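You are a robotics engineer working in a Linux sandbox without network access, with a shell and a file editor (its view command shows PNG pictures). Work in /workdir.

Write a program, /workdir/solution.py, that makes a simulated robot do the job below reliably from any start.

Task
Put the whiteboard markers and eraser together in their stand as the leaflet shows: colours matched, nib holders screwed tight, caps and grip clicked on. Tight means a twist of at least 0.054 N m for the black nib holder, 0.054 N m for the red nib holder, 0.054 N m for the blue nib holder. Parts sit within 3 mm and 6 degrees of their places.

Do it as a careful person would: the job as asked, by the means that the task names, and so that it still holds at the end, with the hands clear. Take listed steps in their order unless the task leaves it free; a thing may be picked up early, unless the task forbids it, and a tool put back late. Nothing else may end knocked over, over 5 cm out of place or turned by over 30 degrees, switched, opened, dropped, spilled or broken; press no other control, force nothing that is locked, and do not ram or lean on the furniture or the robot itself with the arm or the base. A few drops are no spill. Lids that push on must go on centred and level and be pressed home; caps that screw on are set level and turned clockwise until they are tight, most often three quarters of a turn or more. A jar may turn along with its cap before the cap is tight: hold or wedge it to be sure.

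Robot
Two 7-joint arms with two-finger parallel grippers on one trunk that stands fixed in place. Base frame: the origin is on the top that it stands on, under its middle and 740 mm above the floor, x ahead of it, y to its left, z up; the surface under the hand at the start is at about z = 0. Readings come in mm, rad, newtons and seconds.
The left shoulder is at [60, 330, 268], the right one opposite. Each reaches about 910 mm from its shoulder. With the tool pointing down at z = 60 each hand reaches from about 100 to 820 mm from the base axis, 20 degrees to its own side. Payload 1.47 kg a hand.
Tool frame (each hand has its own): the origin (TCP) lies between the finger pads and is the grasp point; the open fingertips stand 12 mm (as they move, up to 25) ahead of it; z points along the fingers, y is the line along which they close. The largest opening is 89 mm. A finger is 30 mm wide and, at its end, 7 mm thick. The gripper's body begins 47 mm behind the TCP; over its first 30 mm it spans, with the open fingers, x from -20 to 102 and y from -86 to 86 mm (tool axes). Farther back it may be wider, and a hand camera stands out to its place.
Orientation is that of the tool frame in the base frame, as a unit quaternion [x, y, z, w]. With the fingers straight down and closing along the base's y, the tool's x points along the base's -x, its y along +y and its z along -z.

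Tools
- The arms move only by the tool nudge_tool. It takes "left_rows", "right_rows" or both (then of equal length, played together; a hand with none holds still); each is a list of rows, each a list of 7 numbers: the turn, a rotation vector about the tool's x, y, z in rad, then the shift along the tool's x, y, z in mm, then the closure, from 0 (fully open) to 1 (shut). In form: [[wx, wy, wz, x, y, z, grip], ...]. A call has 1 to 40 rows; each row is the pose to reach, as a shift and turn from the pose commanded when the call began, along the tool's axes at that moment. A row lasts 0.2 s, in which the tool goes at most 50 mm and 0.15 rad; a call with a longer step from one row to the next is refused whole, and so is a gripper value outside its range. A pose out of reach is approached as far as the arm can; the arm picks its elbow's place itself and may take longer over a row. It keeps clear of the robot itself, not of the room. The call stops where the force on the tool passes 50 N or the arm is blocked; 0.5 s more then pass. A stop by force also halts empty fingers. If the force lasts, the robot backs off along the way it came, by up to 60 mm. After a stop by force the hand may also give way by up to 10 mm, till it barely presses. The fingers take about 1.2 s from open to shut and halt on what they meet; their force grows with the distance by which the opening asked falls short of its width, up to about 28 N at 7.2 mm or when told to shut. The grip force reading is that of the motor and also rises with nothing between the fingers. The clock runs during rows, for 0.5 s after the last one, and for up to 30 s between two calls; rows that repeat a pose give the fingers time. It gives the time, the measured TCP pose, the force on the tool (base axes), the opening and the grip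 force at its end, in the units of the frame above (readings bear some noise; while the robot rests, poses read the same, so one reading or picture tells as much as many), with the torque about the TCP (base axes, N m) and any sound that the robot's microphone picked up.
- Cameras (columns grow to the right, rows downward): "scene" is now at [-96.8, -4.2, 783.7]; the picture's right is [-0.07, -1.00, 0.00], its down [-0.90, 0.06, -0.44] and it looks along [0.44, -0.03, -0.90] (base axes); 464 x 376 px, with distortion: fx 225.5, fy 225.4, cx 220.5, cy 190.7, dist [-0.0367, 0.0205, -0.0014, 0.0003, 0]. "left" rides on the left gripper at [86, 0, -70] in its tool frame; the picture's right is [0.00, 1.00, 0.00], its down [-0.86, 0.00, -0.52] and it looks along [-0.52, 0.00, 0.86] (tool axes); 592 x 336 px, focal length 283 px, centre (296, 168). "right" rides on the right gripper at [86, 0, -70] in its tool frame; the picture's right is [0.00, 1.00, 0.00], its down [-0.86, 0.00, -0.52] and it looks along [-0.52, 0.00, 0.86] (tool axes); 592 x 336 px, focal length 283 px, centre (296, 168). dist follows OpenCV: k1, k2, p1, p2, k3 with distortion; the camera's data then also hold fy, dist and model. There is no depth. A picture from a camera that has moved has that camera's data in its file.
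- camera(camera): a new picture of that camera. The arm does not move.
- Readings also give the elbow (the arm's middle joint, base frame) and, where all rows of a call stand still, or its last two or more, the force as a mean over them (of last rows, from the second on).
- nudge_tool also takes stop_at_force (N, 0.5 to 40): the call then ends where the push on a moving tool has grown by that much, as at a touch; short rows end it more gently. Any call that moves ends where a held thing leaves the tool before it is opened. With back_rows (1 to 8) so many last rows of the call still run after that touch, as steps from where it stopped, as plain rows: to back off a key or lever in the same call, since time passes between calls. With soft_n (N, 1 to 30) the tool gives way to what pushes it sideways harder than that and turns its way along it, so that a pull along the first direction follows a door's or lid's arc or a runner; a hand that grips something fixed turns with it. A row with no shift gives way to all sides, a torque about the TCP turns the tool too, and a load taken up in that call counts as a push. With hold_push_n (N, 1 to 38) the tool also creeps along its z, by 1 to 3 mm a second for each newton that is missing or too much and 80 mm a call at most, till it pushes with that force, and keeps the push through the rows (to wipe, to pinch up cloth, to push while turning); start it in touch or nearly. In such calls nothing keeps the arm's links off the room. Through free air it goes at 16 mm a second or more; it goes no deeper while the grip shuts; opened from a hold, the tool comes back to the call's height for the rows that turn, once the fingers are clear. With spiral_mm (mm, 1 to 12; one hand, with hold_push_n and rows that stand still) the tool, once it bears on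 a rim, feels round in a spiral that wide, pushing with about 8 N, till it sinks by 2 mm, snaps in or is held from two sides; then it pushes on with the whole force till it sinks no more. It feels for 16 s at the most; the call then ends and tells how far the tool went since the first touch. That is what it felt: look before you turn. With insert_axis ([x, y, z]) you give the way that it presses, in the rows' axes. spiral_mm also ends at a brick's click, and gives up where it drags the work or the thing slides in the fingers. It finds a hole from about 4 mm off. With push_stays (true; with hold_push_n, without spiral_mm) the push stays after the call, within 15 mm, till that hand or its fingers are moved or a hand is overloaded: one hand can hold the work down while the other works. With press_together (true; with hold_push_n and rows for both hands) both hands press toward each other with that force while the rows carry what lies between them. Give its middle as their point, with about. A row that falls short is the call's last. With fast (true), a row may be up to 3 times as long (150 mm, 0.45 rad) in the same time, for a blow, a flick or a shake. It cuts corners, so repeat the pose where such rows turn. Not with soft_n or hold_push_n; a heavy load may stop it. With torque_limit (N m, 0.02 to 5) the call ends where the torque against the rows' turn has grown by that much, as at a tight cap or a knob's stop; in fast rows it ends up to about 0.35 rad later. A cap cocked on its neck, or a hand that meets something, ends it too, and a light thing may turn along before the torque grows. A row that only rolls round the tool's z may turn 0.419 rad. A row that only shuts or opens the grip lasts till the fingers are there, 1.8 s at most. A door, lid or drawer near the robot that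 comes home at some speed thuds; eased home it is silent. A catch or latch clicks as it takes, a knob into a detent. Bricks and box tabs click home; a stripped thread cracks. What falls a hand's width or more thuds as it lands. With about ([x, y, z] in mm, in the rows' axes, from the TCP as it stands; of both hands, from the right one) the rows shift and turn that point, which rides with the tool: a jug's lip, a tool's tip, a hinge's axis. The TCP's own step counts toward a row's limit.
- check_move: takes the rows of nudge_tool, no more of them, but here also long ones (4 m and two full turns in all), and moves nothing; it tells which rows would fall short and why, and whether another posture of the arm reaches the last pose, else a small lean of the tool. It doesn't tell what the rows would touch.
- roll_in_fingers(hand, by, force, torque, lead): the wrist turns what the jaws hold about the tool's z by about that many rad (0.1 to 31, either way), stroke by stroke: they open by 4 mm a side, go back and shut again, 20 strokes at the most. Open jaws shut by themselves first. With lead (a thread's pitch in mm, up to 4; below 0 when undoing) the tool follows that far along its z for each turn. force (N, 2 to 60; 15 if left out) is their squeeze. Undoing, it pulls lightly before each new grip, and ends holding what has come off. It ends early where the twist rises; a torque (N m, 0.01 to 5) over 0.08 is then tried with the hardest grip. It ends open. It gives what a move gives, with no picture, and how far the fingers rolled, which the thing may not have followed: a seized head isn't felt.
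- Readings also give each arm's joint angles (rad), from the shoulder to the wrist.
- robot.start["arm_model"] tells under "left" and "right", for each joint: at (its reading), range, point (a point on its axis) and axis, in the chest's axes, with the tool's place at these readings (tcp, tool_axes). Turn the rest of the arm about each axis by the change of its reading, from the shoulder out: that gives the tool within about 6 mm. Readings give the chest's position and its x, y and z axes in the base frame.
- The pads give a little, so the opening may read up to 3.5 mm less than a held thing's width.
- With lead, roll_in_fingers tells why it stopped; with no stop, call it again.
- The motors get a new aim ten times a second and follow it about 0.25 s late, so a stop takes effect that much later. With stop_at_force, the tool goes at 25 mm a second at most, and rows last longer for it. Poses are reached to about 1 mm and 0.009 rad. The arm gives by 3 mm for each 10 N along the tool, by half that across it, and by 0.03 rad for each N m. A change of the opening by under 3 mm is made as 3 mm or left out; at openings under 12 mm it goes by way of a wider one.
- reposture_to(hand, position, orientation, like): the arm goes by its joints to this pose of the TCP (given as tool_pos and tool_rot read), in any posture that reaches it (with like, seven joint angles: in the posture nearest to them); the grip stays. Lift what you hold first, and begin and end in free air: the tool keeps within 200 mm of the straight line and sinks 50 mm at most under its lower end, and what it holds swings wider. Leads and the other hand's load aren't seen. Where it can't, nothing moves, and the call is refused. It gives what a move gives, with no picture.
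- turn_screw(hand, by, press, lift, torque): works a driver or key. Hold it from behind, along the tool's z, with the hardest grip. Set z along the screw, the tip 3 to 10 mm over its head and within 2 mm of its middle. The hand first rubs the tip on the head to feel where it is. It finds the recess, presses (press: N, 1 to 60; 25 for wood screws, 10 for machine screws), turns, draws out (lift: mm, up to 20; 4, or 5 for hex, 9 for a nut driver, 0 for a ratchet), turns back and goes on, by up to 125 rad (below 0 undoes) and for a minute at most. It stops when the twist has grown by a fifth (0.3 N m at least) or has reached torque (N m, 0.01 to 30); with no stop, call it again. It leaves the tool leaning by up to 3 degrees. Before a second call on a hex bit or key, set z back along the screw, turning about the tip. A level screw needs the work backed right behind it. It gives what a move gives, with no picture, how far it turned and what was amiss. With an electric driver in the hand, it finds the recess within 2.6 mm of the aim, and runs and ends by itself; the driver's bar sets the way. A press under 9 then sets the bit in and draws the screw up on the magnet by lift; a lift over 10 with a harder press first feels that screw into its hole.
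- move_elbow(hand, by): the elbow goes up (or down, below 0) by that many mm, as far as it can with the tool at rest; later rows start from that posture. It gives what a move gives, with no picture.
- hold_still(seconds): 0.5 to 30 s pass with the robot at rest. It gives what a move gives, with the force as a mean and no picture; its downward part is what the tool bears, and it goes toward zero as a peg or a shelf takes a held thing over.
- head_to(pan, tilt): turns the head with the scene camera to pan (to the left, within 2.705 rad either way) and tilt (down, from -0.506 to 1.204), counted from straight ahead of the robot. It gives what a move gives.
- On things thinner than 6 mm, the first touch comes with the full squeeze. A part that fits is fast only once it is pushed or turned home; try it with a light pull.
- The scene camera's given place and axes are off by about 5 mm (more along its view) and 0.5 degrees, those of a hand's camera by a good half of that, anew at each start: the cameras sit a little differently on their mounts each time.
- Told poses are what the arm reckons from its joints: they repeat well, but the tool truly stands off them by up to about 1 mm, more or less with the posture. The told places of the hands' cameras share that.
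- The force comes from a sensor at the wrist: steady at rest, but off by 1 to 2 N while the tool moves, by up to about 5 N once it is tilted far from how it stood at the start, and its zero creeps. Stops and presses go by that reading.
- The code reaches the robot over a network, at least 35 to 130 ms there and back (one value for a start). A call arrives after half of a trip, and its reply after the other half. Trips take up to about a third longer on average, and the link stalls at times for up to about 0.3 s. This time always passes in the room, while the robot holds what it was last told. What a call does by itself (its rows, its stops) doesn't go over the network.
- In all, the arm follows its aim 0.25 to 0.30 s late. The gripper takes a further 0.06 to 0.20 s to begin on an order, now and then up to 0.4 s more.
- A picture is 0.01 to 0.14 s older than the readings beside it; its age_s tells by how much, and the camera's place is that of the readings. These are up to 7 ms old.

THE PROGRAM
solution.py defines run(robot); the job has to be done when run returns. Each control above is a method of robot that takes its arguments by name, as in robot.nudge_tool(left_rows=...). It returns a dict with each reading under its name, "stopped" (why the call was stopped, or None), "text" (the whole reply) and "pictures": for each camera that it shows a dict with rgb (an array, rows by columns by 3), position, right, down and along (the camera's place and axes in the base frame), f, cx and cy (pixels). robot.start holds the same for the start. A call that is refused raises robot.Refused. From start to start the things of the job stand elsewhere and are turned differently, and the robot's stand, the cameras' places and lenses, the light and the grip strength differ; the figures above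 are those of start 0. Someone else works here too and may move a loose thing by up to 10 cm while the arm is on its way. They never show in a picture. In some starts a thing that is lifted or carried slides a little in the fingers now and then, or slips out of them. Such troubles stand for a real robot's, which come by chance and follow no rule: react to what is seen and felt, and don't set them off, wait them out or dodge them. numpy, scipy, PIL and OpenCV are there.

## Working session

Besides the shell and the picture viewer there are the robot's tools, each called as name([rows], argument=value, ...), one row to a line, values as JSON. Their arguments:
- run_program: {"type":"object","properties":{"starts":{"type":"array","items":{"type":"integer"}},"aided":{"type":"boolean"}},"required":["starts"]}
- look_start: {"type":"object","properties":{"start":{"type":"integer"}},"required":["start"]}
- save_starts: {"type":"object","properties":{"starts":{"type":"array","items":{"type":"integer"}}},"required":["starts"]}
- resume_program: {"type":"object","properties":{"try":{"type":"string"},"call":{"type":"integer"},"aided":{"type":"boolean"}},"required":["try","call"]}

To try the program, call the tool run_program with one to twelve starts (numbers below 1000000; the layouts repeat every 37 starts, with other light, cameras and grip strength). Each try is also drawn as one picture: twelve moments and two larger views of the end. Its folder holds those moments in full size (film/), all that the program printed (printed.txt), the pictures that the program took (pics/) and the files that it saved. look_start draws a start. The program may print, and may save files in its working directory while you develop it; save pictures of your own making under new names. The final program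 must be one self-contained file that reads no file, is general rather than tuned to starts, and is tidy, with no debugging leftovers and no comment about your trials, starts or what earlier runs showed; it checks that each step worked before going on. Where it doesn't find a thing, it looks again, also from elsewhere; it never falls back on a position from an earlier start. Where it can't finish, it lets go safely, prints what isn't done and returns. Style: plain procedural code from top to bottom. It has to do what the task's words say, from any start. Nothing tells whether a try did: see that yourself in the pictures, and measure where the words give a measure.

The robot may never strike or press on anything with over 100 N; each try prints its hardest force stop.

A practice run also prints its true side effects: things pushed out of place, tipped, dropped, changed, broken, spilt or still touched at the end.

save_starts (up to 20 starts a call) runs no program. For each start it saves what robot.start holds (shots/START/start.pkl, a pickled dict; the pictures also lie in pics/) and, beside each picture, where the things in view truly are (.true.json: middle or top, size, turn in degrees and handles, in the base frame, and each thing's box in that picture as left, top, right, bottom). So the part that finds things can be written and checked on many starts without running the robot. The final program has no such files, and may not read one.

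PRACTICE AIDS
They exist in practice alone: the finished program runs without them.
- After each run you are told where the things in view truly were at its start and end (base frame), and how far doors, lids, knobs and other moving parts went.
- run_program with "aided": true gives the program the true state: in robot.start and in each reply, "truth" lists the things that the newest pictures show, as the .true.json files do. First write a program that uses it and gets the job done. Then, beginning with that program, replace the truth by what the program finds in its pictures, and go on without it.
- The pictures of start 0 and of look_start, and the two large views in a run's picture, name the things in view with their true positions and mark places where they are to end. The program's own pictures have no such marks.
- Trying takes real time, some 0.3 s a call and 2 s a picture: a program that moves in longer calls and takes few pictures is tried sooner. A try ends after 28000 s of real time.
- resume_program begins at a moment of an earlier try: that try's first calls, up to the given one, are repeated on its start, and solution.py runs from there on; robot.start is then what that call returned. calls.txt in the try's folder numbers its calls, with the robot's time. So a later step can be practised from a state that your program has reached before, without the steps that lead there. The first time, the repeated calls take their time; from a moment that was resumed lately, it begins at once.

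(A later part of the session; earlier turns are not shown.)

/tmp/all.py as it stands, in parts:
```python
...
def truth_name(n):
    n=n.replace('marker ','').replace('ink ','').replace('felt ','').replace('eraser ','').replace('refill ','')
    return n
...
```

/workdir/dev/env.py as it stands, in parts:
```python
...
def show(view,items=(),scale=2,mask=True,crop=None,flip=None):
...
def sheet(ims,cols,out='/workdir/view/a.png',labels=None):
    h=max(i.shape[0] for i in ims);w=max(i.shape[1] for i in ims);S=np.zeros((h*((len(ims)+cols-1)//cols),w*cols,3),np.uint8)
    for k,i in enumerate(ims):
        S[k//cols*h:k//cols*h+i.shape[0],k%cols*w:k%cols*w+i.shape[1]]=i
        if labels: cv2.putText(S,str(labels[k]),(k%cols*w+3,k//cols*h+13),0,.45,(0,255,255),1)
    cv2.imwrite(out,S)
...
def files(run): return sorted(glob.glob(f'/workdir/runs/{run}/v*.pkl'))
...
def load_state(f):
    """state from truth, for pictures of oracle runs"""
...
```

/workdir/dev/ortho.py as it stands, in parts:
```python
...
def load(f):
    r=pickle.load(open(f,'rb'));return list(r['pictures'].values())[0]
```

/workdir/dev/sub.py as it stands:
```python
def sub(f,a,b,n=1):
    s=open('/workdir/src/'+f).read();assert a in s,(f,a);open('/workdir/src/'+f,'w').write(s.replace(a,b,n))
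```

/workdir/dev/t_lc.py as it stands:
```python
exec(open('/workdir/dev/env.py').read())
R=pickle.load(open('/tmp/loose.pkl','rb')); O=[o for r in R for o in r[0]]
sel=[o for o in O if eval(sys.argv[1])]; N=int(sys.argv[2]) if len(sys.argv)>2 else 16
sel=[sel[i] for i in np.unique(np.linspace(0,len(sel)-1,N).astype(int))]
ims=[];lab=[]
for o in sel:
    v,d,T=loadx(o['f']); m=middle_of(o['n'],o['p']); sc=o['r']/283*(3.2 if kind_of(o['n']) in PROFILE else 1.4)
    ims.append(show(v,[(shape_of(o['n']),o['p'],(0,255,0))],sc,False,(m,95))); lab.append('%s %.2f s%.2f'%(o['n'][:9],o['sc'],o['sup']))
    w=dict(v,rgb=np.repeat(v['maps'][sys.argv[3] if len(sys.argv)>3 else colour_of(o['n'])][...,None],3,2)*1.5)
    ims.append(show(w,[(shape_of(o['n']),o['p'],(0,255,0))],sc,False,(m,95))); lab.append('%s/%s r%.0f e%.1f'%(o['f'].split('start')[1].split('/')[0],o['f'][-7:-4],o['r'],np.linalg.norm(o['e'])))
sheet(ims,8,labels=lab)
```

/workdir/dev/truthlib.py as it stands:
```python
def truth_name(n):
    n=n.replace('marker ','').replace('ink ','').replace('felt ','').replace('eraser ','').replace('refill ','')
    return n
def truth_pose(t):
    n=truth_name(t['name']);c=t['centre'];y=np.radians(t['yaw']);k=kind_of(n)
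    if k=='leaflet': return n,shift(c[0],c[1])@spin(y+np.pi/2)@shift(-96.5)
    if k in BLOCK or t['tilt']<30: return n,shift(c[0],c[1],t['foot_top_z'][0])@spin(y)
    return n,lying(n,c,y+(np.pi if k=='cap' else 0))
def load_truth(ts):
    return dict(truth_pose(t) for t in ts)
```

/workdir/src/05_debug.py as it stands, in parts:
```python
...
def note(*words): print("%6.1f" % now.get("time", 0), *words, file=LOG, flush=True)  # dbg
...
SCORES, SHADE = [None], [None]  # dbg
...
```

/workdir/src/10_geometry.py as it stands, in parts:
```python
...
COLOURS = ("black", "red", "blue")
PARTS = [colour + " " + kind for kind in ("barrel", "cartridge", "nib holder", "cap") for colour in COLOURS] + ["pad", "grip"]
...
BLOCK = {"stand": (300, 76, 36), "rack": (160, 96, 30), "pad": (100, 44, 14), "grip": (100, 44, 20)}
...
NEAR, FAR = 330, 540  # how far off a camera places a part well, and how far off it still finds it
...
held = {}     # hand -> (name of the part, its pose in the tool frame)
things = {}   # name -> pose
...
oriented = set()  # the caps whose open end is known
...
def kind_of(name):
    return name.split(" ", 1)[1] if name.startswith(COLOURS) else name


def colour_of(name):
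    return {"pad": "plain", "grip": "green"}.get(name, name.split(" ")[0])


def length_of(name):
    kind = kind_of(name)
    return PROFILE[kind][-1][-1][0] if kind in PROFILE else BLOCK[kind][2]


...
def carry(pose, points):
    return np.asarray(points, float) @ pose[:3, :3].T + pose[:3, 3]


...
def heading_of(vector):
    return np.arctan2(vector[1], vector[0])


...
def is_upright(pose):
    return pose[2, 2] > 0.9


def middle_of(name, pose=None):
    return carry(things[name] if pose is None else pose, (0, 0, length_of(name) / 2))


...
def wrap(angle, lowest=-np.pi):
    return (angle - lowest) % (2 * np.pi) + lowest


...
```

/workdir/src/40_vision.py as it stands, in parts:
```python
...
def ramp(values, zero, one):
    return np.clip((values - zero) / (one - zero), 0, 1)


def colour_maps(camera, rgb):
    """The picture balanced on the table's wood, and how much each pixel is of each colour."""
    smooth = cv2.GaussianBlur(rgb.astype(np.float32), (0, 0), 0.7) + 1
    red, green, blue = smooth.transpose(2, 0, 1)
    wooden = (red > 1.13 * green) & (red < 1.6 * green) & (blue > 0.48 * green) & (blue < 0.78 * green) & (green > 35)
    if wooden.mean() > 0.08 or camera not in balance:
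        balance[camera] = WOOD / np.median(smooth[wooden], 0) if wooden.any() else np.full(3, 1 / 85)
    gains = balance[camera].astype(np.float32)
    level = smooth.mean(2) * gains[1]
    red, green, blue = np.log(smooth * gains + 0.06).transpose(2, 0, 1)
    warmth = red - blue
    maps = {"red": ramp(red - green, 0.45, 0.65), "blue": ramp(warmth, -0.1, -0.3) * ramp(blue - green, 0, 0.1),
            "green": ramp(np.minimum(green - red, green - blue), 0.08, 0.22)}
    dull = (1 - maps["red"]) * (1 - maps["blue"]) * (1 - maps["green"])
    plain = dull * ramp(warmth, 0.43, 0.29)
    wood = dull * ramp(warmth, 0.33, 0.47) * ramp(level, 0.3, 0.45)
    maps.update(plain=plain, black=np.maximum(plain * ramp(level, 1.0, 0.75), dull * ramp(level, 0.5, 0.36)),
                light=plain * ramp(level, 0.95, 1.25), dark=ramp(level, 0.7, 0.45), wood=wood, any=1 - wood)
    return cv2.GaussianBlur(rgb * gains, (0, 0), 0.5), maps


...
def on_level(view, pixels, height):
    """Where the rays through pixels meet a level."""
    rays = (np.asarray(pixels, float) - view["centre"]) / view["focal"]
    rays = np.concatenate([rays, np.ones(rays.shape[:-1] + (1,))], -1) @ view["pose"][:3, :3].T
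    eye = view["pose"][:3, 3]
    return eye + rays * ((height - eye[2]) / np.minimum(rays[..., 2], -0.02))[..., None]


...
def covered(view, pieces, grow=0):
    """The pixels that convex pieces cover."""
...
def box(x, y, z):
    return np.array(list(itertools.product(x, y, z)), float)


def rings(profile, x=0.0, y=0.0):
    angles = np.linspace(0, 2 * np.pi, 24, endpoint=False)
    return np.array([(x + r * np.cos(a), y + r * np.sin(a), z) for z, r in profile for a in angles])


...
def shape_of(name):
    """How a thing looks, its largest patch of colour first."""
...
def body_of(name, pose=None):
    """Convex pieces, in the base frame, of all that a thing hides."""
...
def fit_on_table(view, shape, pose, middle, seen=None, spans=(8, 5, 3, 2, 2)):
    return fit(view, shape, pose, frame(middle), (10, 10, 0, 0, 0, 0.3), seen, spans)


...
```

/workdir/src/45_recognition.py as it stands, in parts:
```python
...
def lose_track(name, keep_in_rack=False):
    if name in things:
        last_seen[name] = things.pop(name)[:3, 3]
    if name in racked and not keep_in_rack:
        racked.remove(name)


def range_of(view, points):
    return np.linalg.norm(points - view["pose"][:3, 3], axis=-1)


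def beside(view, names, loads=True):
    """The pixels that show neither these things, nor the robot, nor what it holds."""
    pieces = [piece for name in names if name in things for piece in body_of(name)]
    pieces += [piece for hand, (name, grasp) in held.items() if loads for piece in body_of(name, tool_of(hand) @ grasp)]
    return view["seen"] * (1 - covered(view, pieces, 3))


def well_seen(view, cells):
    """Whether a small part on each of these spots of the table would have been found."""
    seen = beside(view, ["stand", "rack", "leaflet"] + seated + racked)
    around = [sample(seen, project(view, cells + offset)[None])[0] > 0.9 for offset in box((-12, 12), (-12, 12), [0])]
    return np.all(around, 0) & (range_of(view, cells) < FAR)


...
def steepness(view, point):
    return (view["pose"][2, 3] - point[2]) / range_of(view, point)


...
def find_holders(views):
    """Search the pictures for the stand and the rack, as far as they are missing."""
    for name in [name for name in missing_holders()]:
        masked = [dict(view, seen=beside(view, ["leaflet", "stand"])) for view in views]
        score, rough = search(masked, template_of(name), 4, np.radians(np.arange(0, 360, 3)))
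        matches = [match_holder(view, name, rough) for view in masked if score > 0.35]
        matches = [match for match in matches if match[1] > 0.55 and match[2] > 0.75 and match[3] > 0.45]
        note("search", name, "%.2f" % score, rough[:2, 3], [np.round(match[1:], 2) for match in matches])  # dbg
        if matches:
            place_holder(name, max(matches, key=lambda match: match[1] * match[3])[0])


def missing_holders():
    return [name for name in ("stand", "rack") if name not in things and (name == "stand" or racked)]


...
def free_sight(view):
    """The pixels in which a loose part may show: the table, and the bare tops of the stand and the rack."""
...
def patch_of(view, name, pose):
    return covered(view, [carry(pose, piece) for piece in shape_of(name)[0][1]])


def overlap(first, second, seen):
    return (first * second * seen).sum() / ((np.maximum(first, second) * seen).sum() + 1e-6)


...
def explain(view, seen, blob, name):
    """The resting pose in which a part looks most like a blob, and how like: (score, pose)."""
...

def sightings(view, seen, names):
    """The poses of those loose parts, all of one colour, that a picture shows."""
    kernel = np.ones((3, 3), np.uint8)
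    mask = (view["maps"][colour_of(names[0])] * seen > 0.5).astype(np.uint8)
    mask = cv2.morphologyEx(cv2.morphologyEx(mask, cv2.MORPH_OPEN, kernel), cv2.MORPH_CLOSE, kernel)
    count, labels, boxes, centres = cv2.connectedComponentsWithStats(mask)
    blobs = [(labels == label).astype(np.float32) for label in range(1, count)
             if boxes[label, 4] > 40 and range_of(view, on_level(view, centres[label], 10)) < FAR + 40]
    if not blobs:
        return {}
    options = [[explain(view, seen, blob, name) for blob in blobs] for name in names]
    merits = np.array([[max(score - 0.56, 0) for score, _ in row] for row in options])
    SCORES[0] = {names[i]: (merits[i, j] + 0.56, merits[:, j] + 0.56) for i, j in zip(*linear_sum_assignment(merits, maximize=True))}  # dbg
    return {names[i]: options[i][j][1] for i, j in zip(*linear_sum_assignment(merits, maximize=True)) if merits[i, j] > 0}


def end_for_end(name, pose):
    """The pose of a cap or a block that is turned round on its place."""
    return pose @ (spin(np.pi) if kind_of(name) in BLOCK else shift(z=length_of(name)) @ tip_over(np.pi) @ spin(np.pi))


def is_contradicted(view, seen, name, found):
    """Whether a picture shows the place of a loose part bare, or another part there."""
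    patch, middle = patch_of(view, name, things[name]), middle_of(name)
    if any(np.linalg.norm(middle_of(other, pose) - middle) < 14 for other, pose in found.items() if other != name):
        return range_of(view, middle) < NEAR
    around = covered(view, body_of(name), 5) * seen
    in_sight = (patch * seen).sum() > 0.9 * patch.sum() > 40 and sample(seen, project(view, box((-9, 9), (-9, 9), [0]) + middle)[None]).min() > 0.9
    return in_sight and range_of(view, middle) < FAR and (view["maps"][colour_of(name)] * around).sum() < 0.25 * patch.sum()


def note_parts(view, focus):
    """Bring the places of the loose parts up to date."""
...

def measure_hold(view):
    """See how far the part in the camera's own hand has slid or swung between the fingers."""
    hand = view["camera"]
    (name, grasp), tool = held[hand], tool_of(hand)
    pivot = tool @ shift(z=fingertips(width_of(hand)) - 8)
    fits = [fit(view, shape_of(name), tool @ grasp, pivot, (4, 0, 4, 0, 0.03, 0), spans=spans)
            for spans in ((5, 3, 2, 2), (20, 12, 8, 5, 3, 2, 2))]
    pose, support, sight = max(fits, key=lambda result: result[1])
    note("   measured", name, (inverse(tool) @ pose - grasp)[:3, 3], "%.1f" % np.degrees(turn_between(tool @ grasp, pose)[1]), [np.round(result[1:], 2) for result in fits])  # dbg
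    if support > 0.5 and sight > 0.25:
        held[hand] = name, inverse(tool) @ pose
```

```bash
cd /workdir; cat > /tmp/e.py <<'EOF'
exec(open('/workdir/dev/sub.py').read())
s=open('/workdir/src/45_recognition.py').read()
a=s.index('def measure_hold(')
open('/workdir/dev/measure_hold_old.py','w').write(s[a:])
s=s[:a]+'''def share_shown(view, name):
    """How much of a seated part's upper end has its colour in a picture; None if that is out of sight."""
    colour, pieces = shape_of(name)[-1] if kind_of(name) == "cartridge" else (colour_of(name), body_of(name, np.eye(4)))
    ends = [np.maximum(piece, (-99, -99, length_of(name) - 20)) * (0.8, 0.8, 1) for piece in pieces
            if piece[:, 2].max() > length_of(name) - 20]
    patch = covered(view, [carry(things[name], piece) for piece in ends])
    nearer = [other for other in seated if range_of(view, middle_of(other)) < range_of(view, middle_of(name))
              and np.linalg.norm((things[other] - things[name])[:2, 3]) > 20]
    seen = patch * beside(view, nearer)
    if seen.sum() < max(0.6 * patch.sum(), 30) or range_of(view, middle_of(name)) > NEAR:
        return None
    return (seen * view["maps"][colour]).sum() / seen.sum()


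'''
s=s.replace('[name for name in missing_holders()]','missing_holders()').replace('def beside(view, names, loads=True):','def beside(view, names):').replace(' if loads for piece',' for piece')
open('/workdir/src/45_recognition.py','w').write(s)
EOF
python3 /tmp/e.py
cat > dev/t_loose.py <<'EOF'
exec(open('/workdir/dev/env.py').read())
from multiprocessing import Pool
cv2.setNumThreads(1); note=lambda *a:0
_s=sightings; ALLS={}
def sightings(*a):
    r=_s(*a)
    for n in r: ALLS[n]=SCORES[0][n]
    return r
def one(f):
    v,d,T,L=load_state(f); H=[h[0] for h in held.values()]
    names=[n for n in PARTS if n not in seated+racked+H]; ct={truth_name(t['name']):np.array(t['centre']) for t in d['truth']}
    for n in names: things.pop(n,None)
    oriented.clear(); ALLS.clear(); shades={}
    global note_part
    def note_part(view,n,p,_n=NP):
        SHADE[0]=None; _n(view,n,p); shades[n]=SHADE[0]
    t=time.time();note_parts(v,None);t=time.time()-t
    out=[]
    for n in names:
        if n not in things: continue
        p=things[n]; m=middle_of(n); e=m-ct[n] if n in ct else np.full(3,999.); k=0 if kind_of(n) in BLOCK else 2
        a=np.degrees(wrap(heading_of(p[:3,k])-heading_of(T[n][:3,k]))) if n in T else 0
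        if kind_of(n)!='nib holder': a=(a+90)%180-90
        near=min(ct,key=lambda q:np.linalg.norm(ct[q]-m))
        out.append(dict(f=f,n=n,sc=ALLS[n][0],sup=0,e=e,a=a,r=range_of(v,m),st=steepness(v,m),p=p,up=is_upright(p) and k==2,near=(near,round(np.linalg.norm(ct[near]-m))),shade=shades.get(n),ori=n in oriented))
    miss=[(f,n,range_of(v,T[n][:3,3]),steepness(v,T[n][:3,3])) for n in names if n in T and well_seen(v,middle_of(n,T[n])[None])[0] and not any(o['n']==n and np.linalg.norm(o['e'])<20 for o in out)]
    return out,miss,t
NP=note_part
if __name__=='__main__':
    fs=[f for run in sys.argv[1:] for f in files(run) if pickle.load(open(f,'rb'))['camera']!='scene']
    R=Pool().map(one,fs); pickle.dump(R,open('/tmp/loose.pkl','wb'))
    O=[o for r in R for o in r[0]]; print(len(fs),'pics; time mean %.2f max %.2f'%(np.mean([r[2] for r in R]),max(r[2] for r in R)))
    for n in sorted({o['n'] for o in O}):
        g=[o for o in O if o['n']==n and np.linalg.norm(o['e'])<20]; b=[o for o in O if o['n']==n and np.linalg.norm(o['e'])>=20]
        c=[o for o in g if o['r']<260]
        print('%-17s true %3d sc'%(n,len(g)),np.percentile([o['sc'] for o in g] or [0],[5,50]),'false %3d'%len(b),'near %d err'%len(c),np.percentile([np.linalg.norm(o['e'][:2]) for o in c] or [0],[50,90,100]),'ang',np.percentile([abs(o['a']) for o in c] or [0],[50,90,100]).round())
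    B=[o for o in O if np.linalg.norm(o['e'])>=20]
    print('false',len(B)); print('; '.join('%s %s sc%.2f r%.0f st%.1f %s'%(o['f'][23:-4],o['n'],o['sc'],o['r'],o['st'],o['near']) for o in B[:45]))
    M=[m for r in R for m in r[1]]; print('missed',len(M)); print('; '.join('%s %s r%.0f st%.1f'%(m[0][23:-4],*m[1:]) for m in M[:40]))
EOF
python3 dev/t_loose.py 019_start0 019_start5 019_start8 018_start2;  python3 dev/t_lc.py "np.linalg.norm(o['e'])>=20" 24
```

```text
285 pics; time mean 0.77 max 3.33
black cap         true  53 sc [0.69 0.8 ] false   1 near 9 err [2.03 3.05 4.78] ang [0. 0. 0.]
black nib holder  true  36 sc [0.63 0.72] false   2 near 2 err [1.72 2.13 2.23] ang [19. 34. 38.]
blue cap          true  85 sc [0.74 0.85] false   0 near 17 err [2.11 2.97 6.18] ang [ 4. 90. 90.]
blue nib holder   true  64 sc [0.62 0.81] false   8 near 22 err [2.53 4.34 4.44] ang [39. 80. 83.]
grip              true  69 sc [0.85 0.95] false   0 near 8 err [2.49 3.33 3.97] ang [0. 3. 6.]
pad               true  76 sc [0.74 0.89] false   4 near 7 err [1.45 1.94 2.17] ang [0. 0. 0.]
red cap           true  78 sc [0.83 0.91] false   0 near 24 err [2.2  3.91 4.73] ang [ 2. 90. 90.]
red nib holder    true  43 sc [0.67 0.86] false   0 near 5 err [1.85 2.42 2.64] ang [ 0. 23. 38.]
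false 15
0/v040 pad sc0.64 r212 st0.6 ('stand', 89); 0/v046 pad sc0.60 r185 st0.7 ('stand', 92); 0/v056 blue nib holder sc0.76 r497 st0.6 ('blue cap', 3); 0/v059 blue nib holder sc0.76 r223 st0.4 ('blue cap', 3); 0/v061 blue nib holder sc0.77 r222 st0.4 ('blue cap', 3); 0/v063 blue nib holder sc0.73 r225 st0.4 ('blue cap', 4); 0/v065 blue nib holder sc0.68 r227 st0.4 ('blue cap', 3); 0/v067 blue nib holder sc0.73 r224 st0.4 ('blue cap', 2); 5/v027 black cap sc0.65 r163 st0.7 ('black nib holder', 7); 8/v038 blue nib holder sc0.71 r555 st0.6 ('blue cap', 11); 8/v047 black nib holder sc0.69 r146 st0.6 ('black cap', 15); 8/v049 black nib holder sc0.68 r145 st0.6 ('black cap', 15); 8/v063 pad sc0.63 r244 st1.0 ('black barrel', 19); 2/v008 blue nib holder sc0.61 r389 st0.6 ('blue cap', 4); 2/v049 pad sc0.67 r255 st0.5 ('grip', 167)
missed 22
0/v002 grip r384 st0.8; 0/v057 pad r523 st0.5; 0/v060 grip r488 st0.7; 0/v062 grip r489 st0.7; 0/v066 grip r488 st0.7; 0/v068 grip r490 st0.7; 5/v021 red cartridge r260 st0.9; 5/v027 black nib holder r174 st0.7; 5/v053 pad r397 st0.3; 8/v002 grip r513 st0.6; 8/v016 pad r345 st0.7; 8/v022 pad r449 st0.7; 8/v023 pad r448 st0.7; 8/v024 pad r446 st0.7; 8/v025 pad r449 st0.7; 8/v048 grip r382 st0.9; 8/v050 grip r383 st0.9; 2/v007 grip r347 st0.6; 2/v013 pad r335 st0.8; 2/v014 pad r367 st0.9; 2/v024 pad r373 st0.7; 2/v063 grip r244 st0.8
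```

View /workdir/view/a.png

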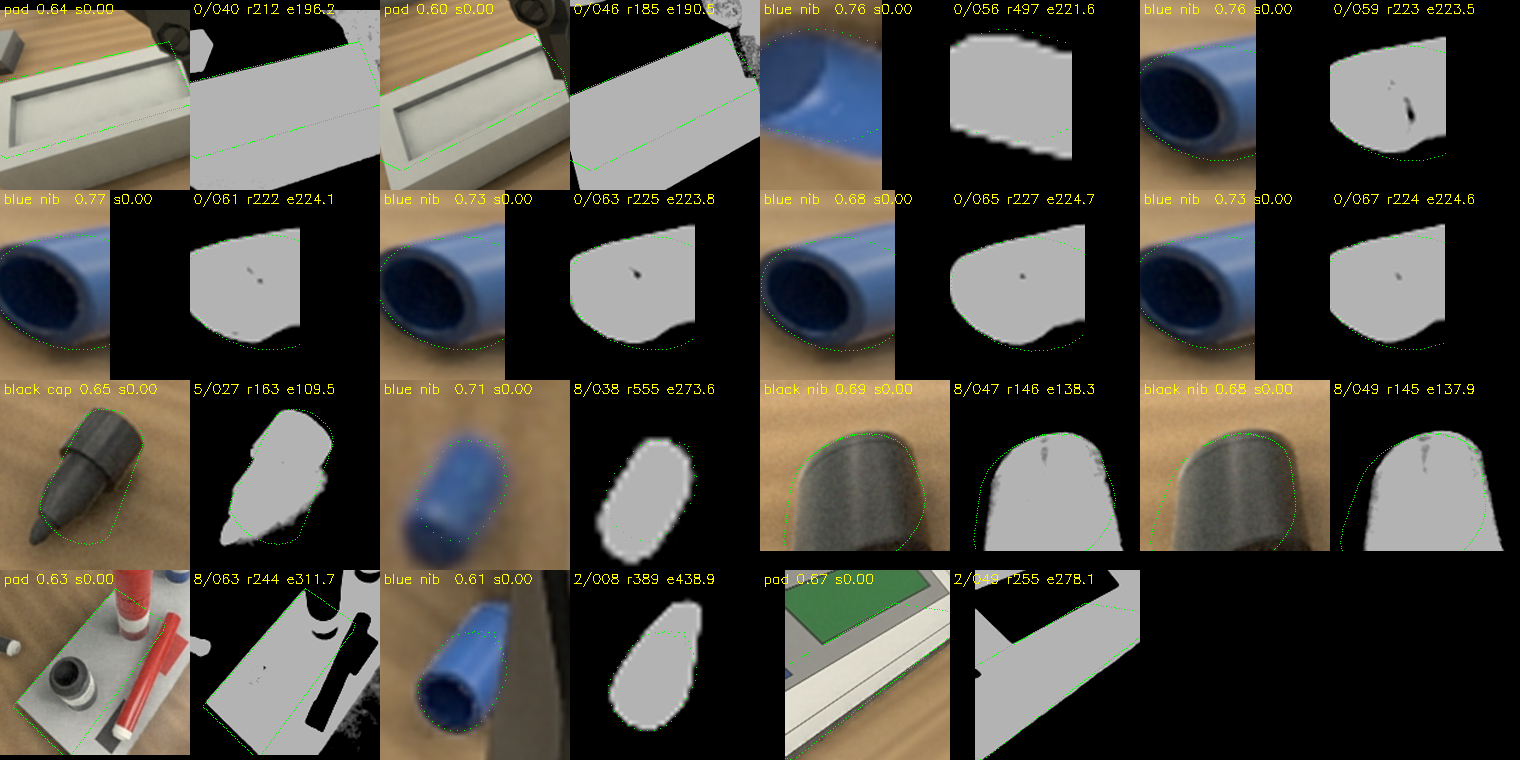

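```bash
cd /workdir; cat > /tmp/e.py <<'EOF'
exec(open('/workdir/dev/sub.py').read())
sub('40_vision.py','''    maps.update(plain=plain, black=np.maximum(plain * ramp(level, 1.0, 0.75), dull * ramp(level, 0.5, 0.36)),
''','''    shaded = dull * (ramp(level, 0.55, 0.42) + ramp(level, 0.3, 0.2)) / 2
    maps.update(plain=plain, black=np.maximum(plain * ramp(level, 1.0, 0.75), shaded),
''')
R='45_recognition.py'
sub(R,'''def overlap(first, second, seen):
    return (first * second * seen).sum() / ((np.maximum(first, second) * seen).sum() + 1e-6)
''','''def overlap(patch, blob, seen):
    """How well a patch and a blob agree; the blob's half-sure pixels may lie inside the patch or outside."""
    return (patch * np.minimum(2 * blob, 1)).sum() / ((patch * seen).sum() + ((1 - patch) * ramp(blob, 0.5, 1)).sum() + 1)
''')
s=open('/workdir/src/'+R).read()
a=s.index('def sightings(');b=s.index('def end_for_end(')
s=s[:a]+'''def sightings(view, seen, names):
    """Those loose parts, all of one colour, that a picture shows: name -> (pose, whether it is seen well)."""
    kernel, colour = np.ones((3, 3), np.uint8), view["maps"][colour_of(names[0])] * seen
    colour = cv2.morphologyEx(cv2.morphologyEx(colour, cv2.MORPH_OPEN, kernel), cv2.MORPH_CLOSE, kernel) * seen
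    count, labels, boxes, centres = cv2.connectedComponentsWithStats((colour > 0.35).astype(np.uint8))
    blobs = []
    for label in np.flatnonzero(boxes[1:, 4] > 40) + 1:
        point, blob = on_level(view, centres[label], 10), np.pad(labels == label, 3).astype(np.uint8)
        rim = cv2.dilate(blob, kernel, iterations=2) - blob
        whole = np.pad(seen, 3)[rim > 0].mean()
        well = whole > 0.9 and range_of(view, point) < NEAR and steepness(view, point) > 0.45
        known = any(np.linalg.norm(middle_of(name) - point) < 30 for name in names if name in things)
        if whole > 0.55 and range_of(view, point) < FAR + 40 and (well or not known):
            blobs.append((colour * cv2.dilate(blob, kernel)[3:-3, 3:-3], well))
    if not blobs:
        return {}
    options = [[explain(view, seen, blob, name) for blob, _ in blobs] for name in names]
    least = 0.7 if kind_of(names[0]) in BLOCK else 0.58
    merits = np.array([[max(score - least, 0) for score, _ in row] for row in options])
    SCORES[0] = {names[i]: (merits[i, j] + least, merits[:, j] + least, blobs[j][1]) for i, j in zip(*linear_sum_assignment(merits, maximize=True))}  # dbg
    pairs = zip(*linear_sum_assignment(merits, maximize=True))
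    return {names[i]: (options[i][j][1], blobs[j][1]) for i, j in pairs if merits[i, j] > 0}


'''+s[b:]
a=s.index('def is_contradicted(');b=s.index('def note_part(')
s=s[:a]+'''def is_gone(view, seen, name, found):
    """Whether a picture shows the place of a loose part bare, or another part there."""
    patch, middle = patch_of(view, name, things[name]), middle_of(name)
    if any(well and np.linalg.norm(middle_of(other, pose) - middle) < 14 for other, (pose, well) in found.items() if other != name):
        return True
    around = covered(view, [box((-9, 9), (-9, 9), [0]) + point for point in carry(things[name], [(0, 0, 0)])] + body_of(name), 4)
    in_sight = (around * seen).sum() > 0.92 * around.sum() and around[1:-1, 1:-1].sum() == around.sum() > 100
    return in_sight and range_of(view, middle) < FAR and (view["maps"][colour_of(name)] * around).sum() < 0.25 * patch.sum()


def note_parts(view, focus):
    """Bring the places of the loose parts up to date."""
    free, busy = free_sight(view), seated + racked + [name for name, _ in held.values()]
    for colour in ("plain", "green") + COLOURS[::-1]:
        names = [name for name in PARTS if colour_of(name) == colour and name not in busy]
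        seen = free * beside(view, ["stand"]) if colour == "plain" else free
        found = sightings(view, seen, names) if names else {}
        for name in names:
            if name in things and is_gone(view, seen, name, found):
                note("gone", name, things[name][:3, 3])  # dbg
                lose_track(name)
            if name in found and (name not in things or found[name][1]):
                note_part(view, name, found[name][0])
            elif name == focus and name in things:
                pose, support, sight = fit_on_table(view, shape_of(name), things[name], middle_of(name), seen)
                note("   tracked", name, support, sight)  # dbg
                if support > 0.55 and sight > 0.4:
                    note_part(view, name, pose)
        free = free * (1 - covered(view, [piece for name in found for piece in body_of(name, found[name][0])], 2))


'''+s[b:]
open('/workdir/src/'+R,'w').write(s)
sub(R,'covered(view, [box((-9, 9), (-9, 9), [0]) + point for point in carry(things[name], [(0, 0, 0)])] + body_of(name), 4)','covered(view, body_of(name), 6)')
EOF
python3 /tmp/e.py; sed -i "s/near=(near,/well=ALLS[n][2],near=(near,/; s/c=\[o for o in g if o\['r'\]<260\]/c=[o for o in g if o['r']<260 and o['well']]/; s/'%s %s sc%.2f r%.0f st%.1f %s'%(o\['f'\]\[23:-4\]/'%s %s %s sc%.2f r%.0f st%.1f %s'%('WELL'*int(o['well']),o['f'][23:-4]/" dev/t_loose.py
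python3 dev/t_loose.py 019_start0 019_start5 019_start8 018_start2;  python3 dev/t_lc.py "('nib' in o['n'] or 'black' in o['n']) and o['well']" 32
```

```text
285 pics; time mean 0.84 max 4.38
black cap         true  53 sc [0.75 0.86] false   0 near 8 err [1.91 2.65 2.68] ang [0. 0. 1.]
black nib holder  true  36 sc [0.69 0.78] false   2 near 3 err [1.44 1.7  1.76] ang [37. 38. 39.]
blue cap          true  85 sc [0.75 0.87] false   0 near 14 err [2.09 2.71 3.27] ang [46. 90. 90.]
blue nib holder   true  62 sc [0.63 0.82] false   9 near 20 err [2.53 4.34 4.49] ang [39. 80. 81.]
grip              true  68 sc [0.86 0.96] false   0 near 5 err [1.39 2.67 2.92] ang [0. 0. 1.]
pad               true  75 sc [0.76 0.91] false   0 near 6 err [1.44 1.98 2.17] ang [0. 0. 0.]
red cap           true  78 sc [0.86 0.94] false   0 near 21 err [2.19 3.99 4.73] ang [88. 90. 90.]
red nib holder    true  43 sc [0.77 0.89] false   0 near 5 err [1.92 2.43 2.67] ang [ 1. 23. 38.]
false 11
 0/v020 blue nib holder sc0.59 r529 st0.4 ('red cartridge', 430);  0/v056 blue nib holder sc0.78 r497 st0.6 ('blue cap', 3);  0/v059 blue nib holder sc0.77 r223 st0.4 ('blue cap', 2);  0/v061 blue nib holder sc0.78 r222 st0.4 ('blue cap', 3);  0/v063 blue nib holder sc0.73 r225 st0.4 ('blue cap', 4);  0/v065 blue nib holder sc0.68 r227 st0.4 ('blue cap', 3);  0/v067 blue nib holder sc0.74 r224 st0.4 ('blue cap', 3);  8/v038 blue nib holder sc0.73 r555 st0.6 ('blue cap', 10);  8/v047 black nib holder sc0.70 r146 st0.6 ('black cap', 15);  8/v049 black nib holder sc0.70 r146 st0.6 ('black cap', 15);  2/v008 blue nib holder sc0.60 r389 st0.6 ('blue cap', 5)
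missed 23
0/v002 grip r384 st0.8; 0/v057 pad r523 st0.5; 0/v060 grip r488 st0.7; 0/v062 grip r489 st0.7; 0/v066 grip r488 st0.7; 0/v068 grip r490 st0.7; 5/v021 red cartridge r260 st0.9; 5/v053 pad r397 st0.3; 8/v002 grip r513 st0.6; 8/v016 pad r345 st0.7; 8/v022 pad r449 st0.7; 8/v023 pad r448 st0.7; 8/v024 pad r446 st0.7; 8/v025 pad r449 st0.7; 8/v033 pad r329 st1.0; 8/v048 grip r382 st0.9; 8/v050 grip r383 st0.9; 2/v007 grip r347 st0.6; 2/v013 pad r335 st0.8; 2/v014 pad r367 st0.9; 2/v024 pad r373 st0.7; 2/v061 grip r220 st0.8; 2/v063 grip r244 st0.8
```

View /workdir/view/a.png

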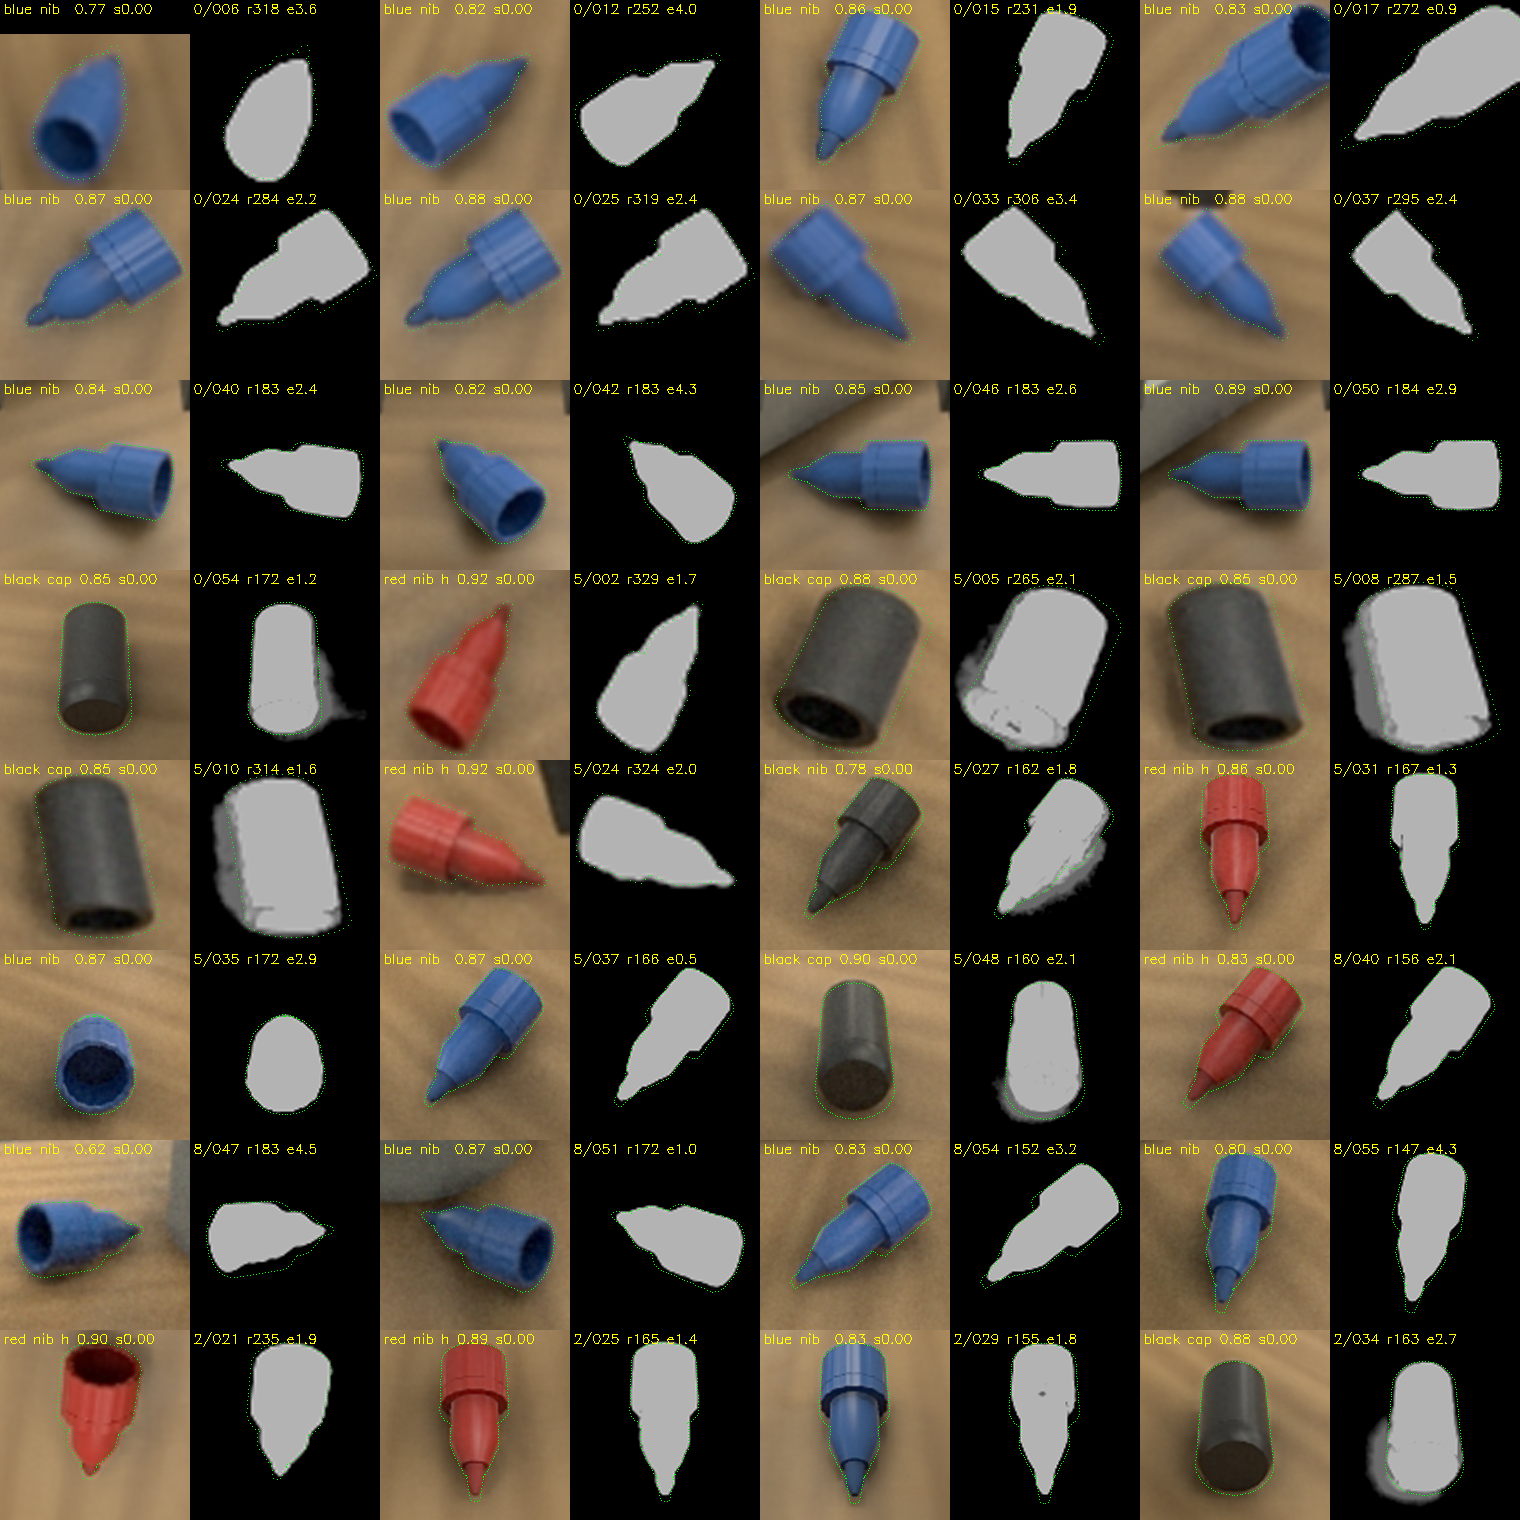

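```bash
cd /workdir; cat > dev/t_shade.py <<'EOF'
exec(open('/workdir/dev/env.py').read())
R=pickle.load(open('/tmp/loose.pkl','rb')); O=[o for r in R for o in r[0] if o['shade'] and o['well']]
O.sort(key=lambda o:o['shade'][0]); ims=[];lab=[]
if len(O)>60: O=[O[i] for i in np.unique(np.linspace(0,len(O)-1,60).astype(int))]
for o in O:
    v,d,T,L=load_state(o['f']); m=middle_of(o['n'],o['p'])
    ims.append(show(v,[([('',[rings([(0,5.5)])])],o['shade'][2],(0,255,0))],o['r']/283*2.3,False,(m,65))); lab.append('%.2f c%.2f r%.0f'%(o['shade'][0],o['shade'][1],o['r']))
sheet(ims,10,labels=lab)
EOF
python3 dev/t_shade.py
```

```text
(no output)
```

View /workdir/view/a.png

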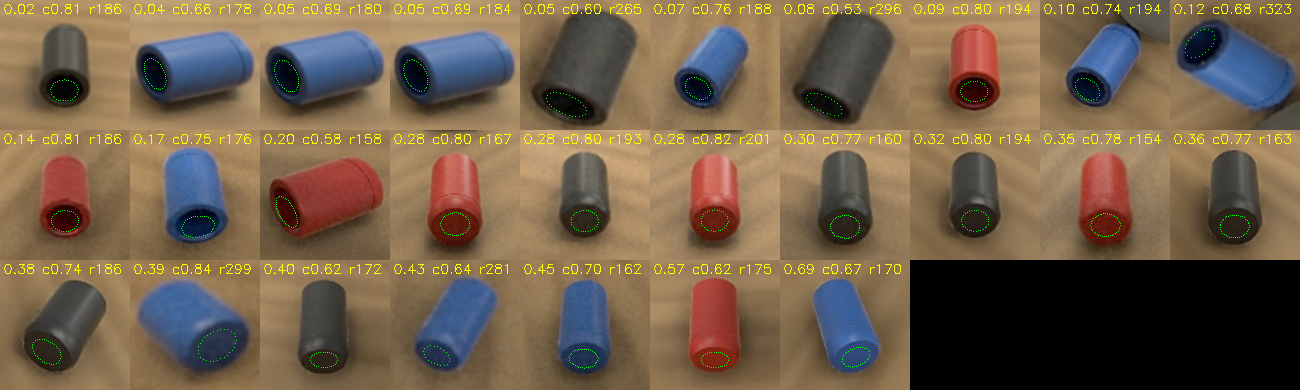

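```bash
cd /workdir; cat > /tmp/t.py <<'EOF'
exec(open('/workdir/dev/env.py').read())
R=pickle.load(open('/tmp/loose.pkl','rb')); O=[o for r in R for o in r[0] if o['shade'] and o['well']]
O.sort(key=lambda o:o['shade'][0])
for o in O:
    v,d,T,L=load_state(o['f']); F=o['shade'][2]; D=lambda r:covered(v,[carry(F,rings([(0,r)]))]); g=v['rgb'].sum(2)
    e=np.median(g[D(5)>0]); print('%.2f'%o['shade'][0],o['n'][:4],'%.2f %.2f %.2f'%(e/np.median(g[D(9.5)-D(7.5)>0]),e/np.percentile(g[D(9.5)-D(7.5)>0],70),e/np.percentile(g[D(9.5)>0],85)),end=' | ')
EOF
python3 /tmp/t.py
```

```text
0.02 blac 0.06 0.06 0.06 | 0.04 blue 0.12 0.10 0.11 | 0.05 blue 0.14 0.12 0.13 | 0.05 blue 0.14 0.12 0.13 | 0.05 blac 0.12 0.11 0.11 | 0.07 blue 0.17 0.15 0.15 | 0.08 blac 0.14 0.13 0.14 | 0.09 red  0.26 0.24 0.25 | 0.10 blue 0.27 0.24 0.25 | 0.12 blue 0.28 0.22 0.26 | 0.14 red  0.32 0.29 0.28 | 0.17 blue 0.43 0.39 0.38 | 0.20 red  0.43 0.39 0.39 | 0.28 red  0.96 0.51 0.69 | 0.28 blac 0.72 0.56 0.62 | 0.28 red  0.83 0.51 0.63 | 0.30 blac 0.86 0.66 0.78 | 0.32 blac 0.78 0.52 0.63 | 0.35 red  0.84 0.60 0.68 | 0.36 blac 0.96 0.63 0.83 | 0.38 blac 0.84 0.55 0.70 | 0.39 blue 0.75 0.57 0.63 | 0.40 blac 0.92 0.62 0.64 | 0.43 blue 0.65 0.59 0.62 | 0.45 blue 0.91 0.79 0.86 | 0.57 red  0.95 0.88 0.93 | 0.69 blue 0.98 0.91 0.93 | 
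```

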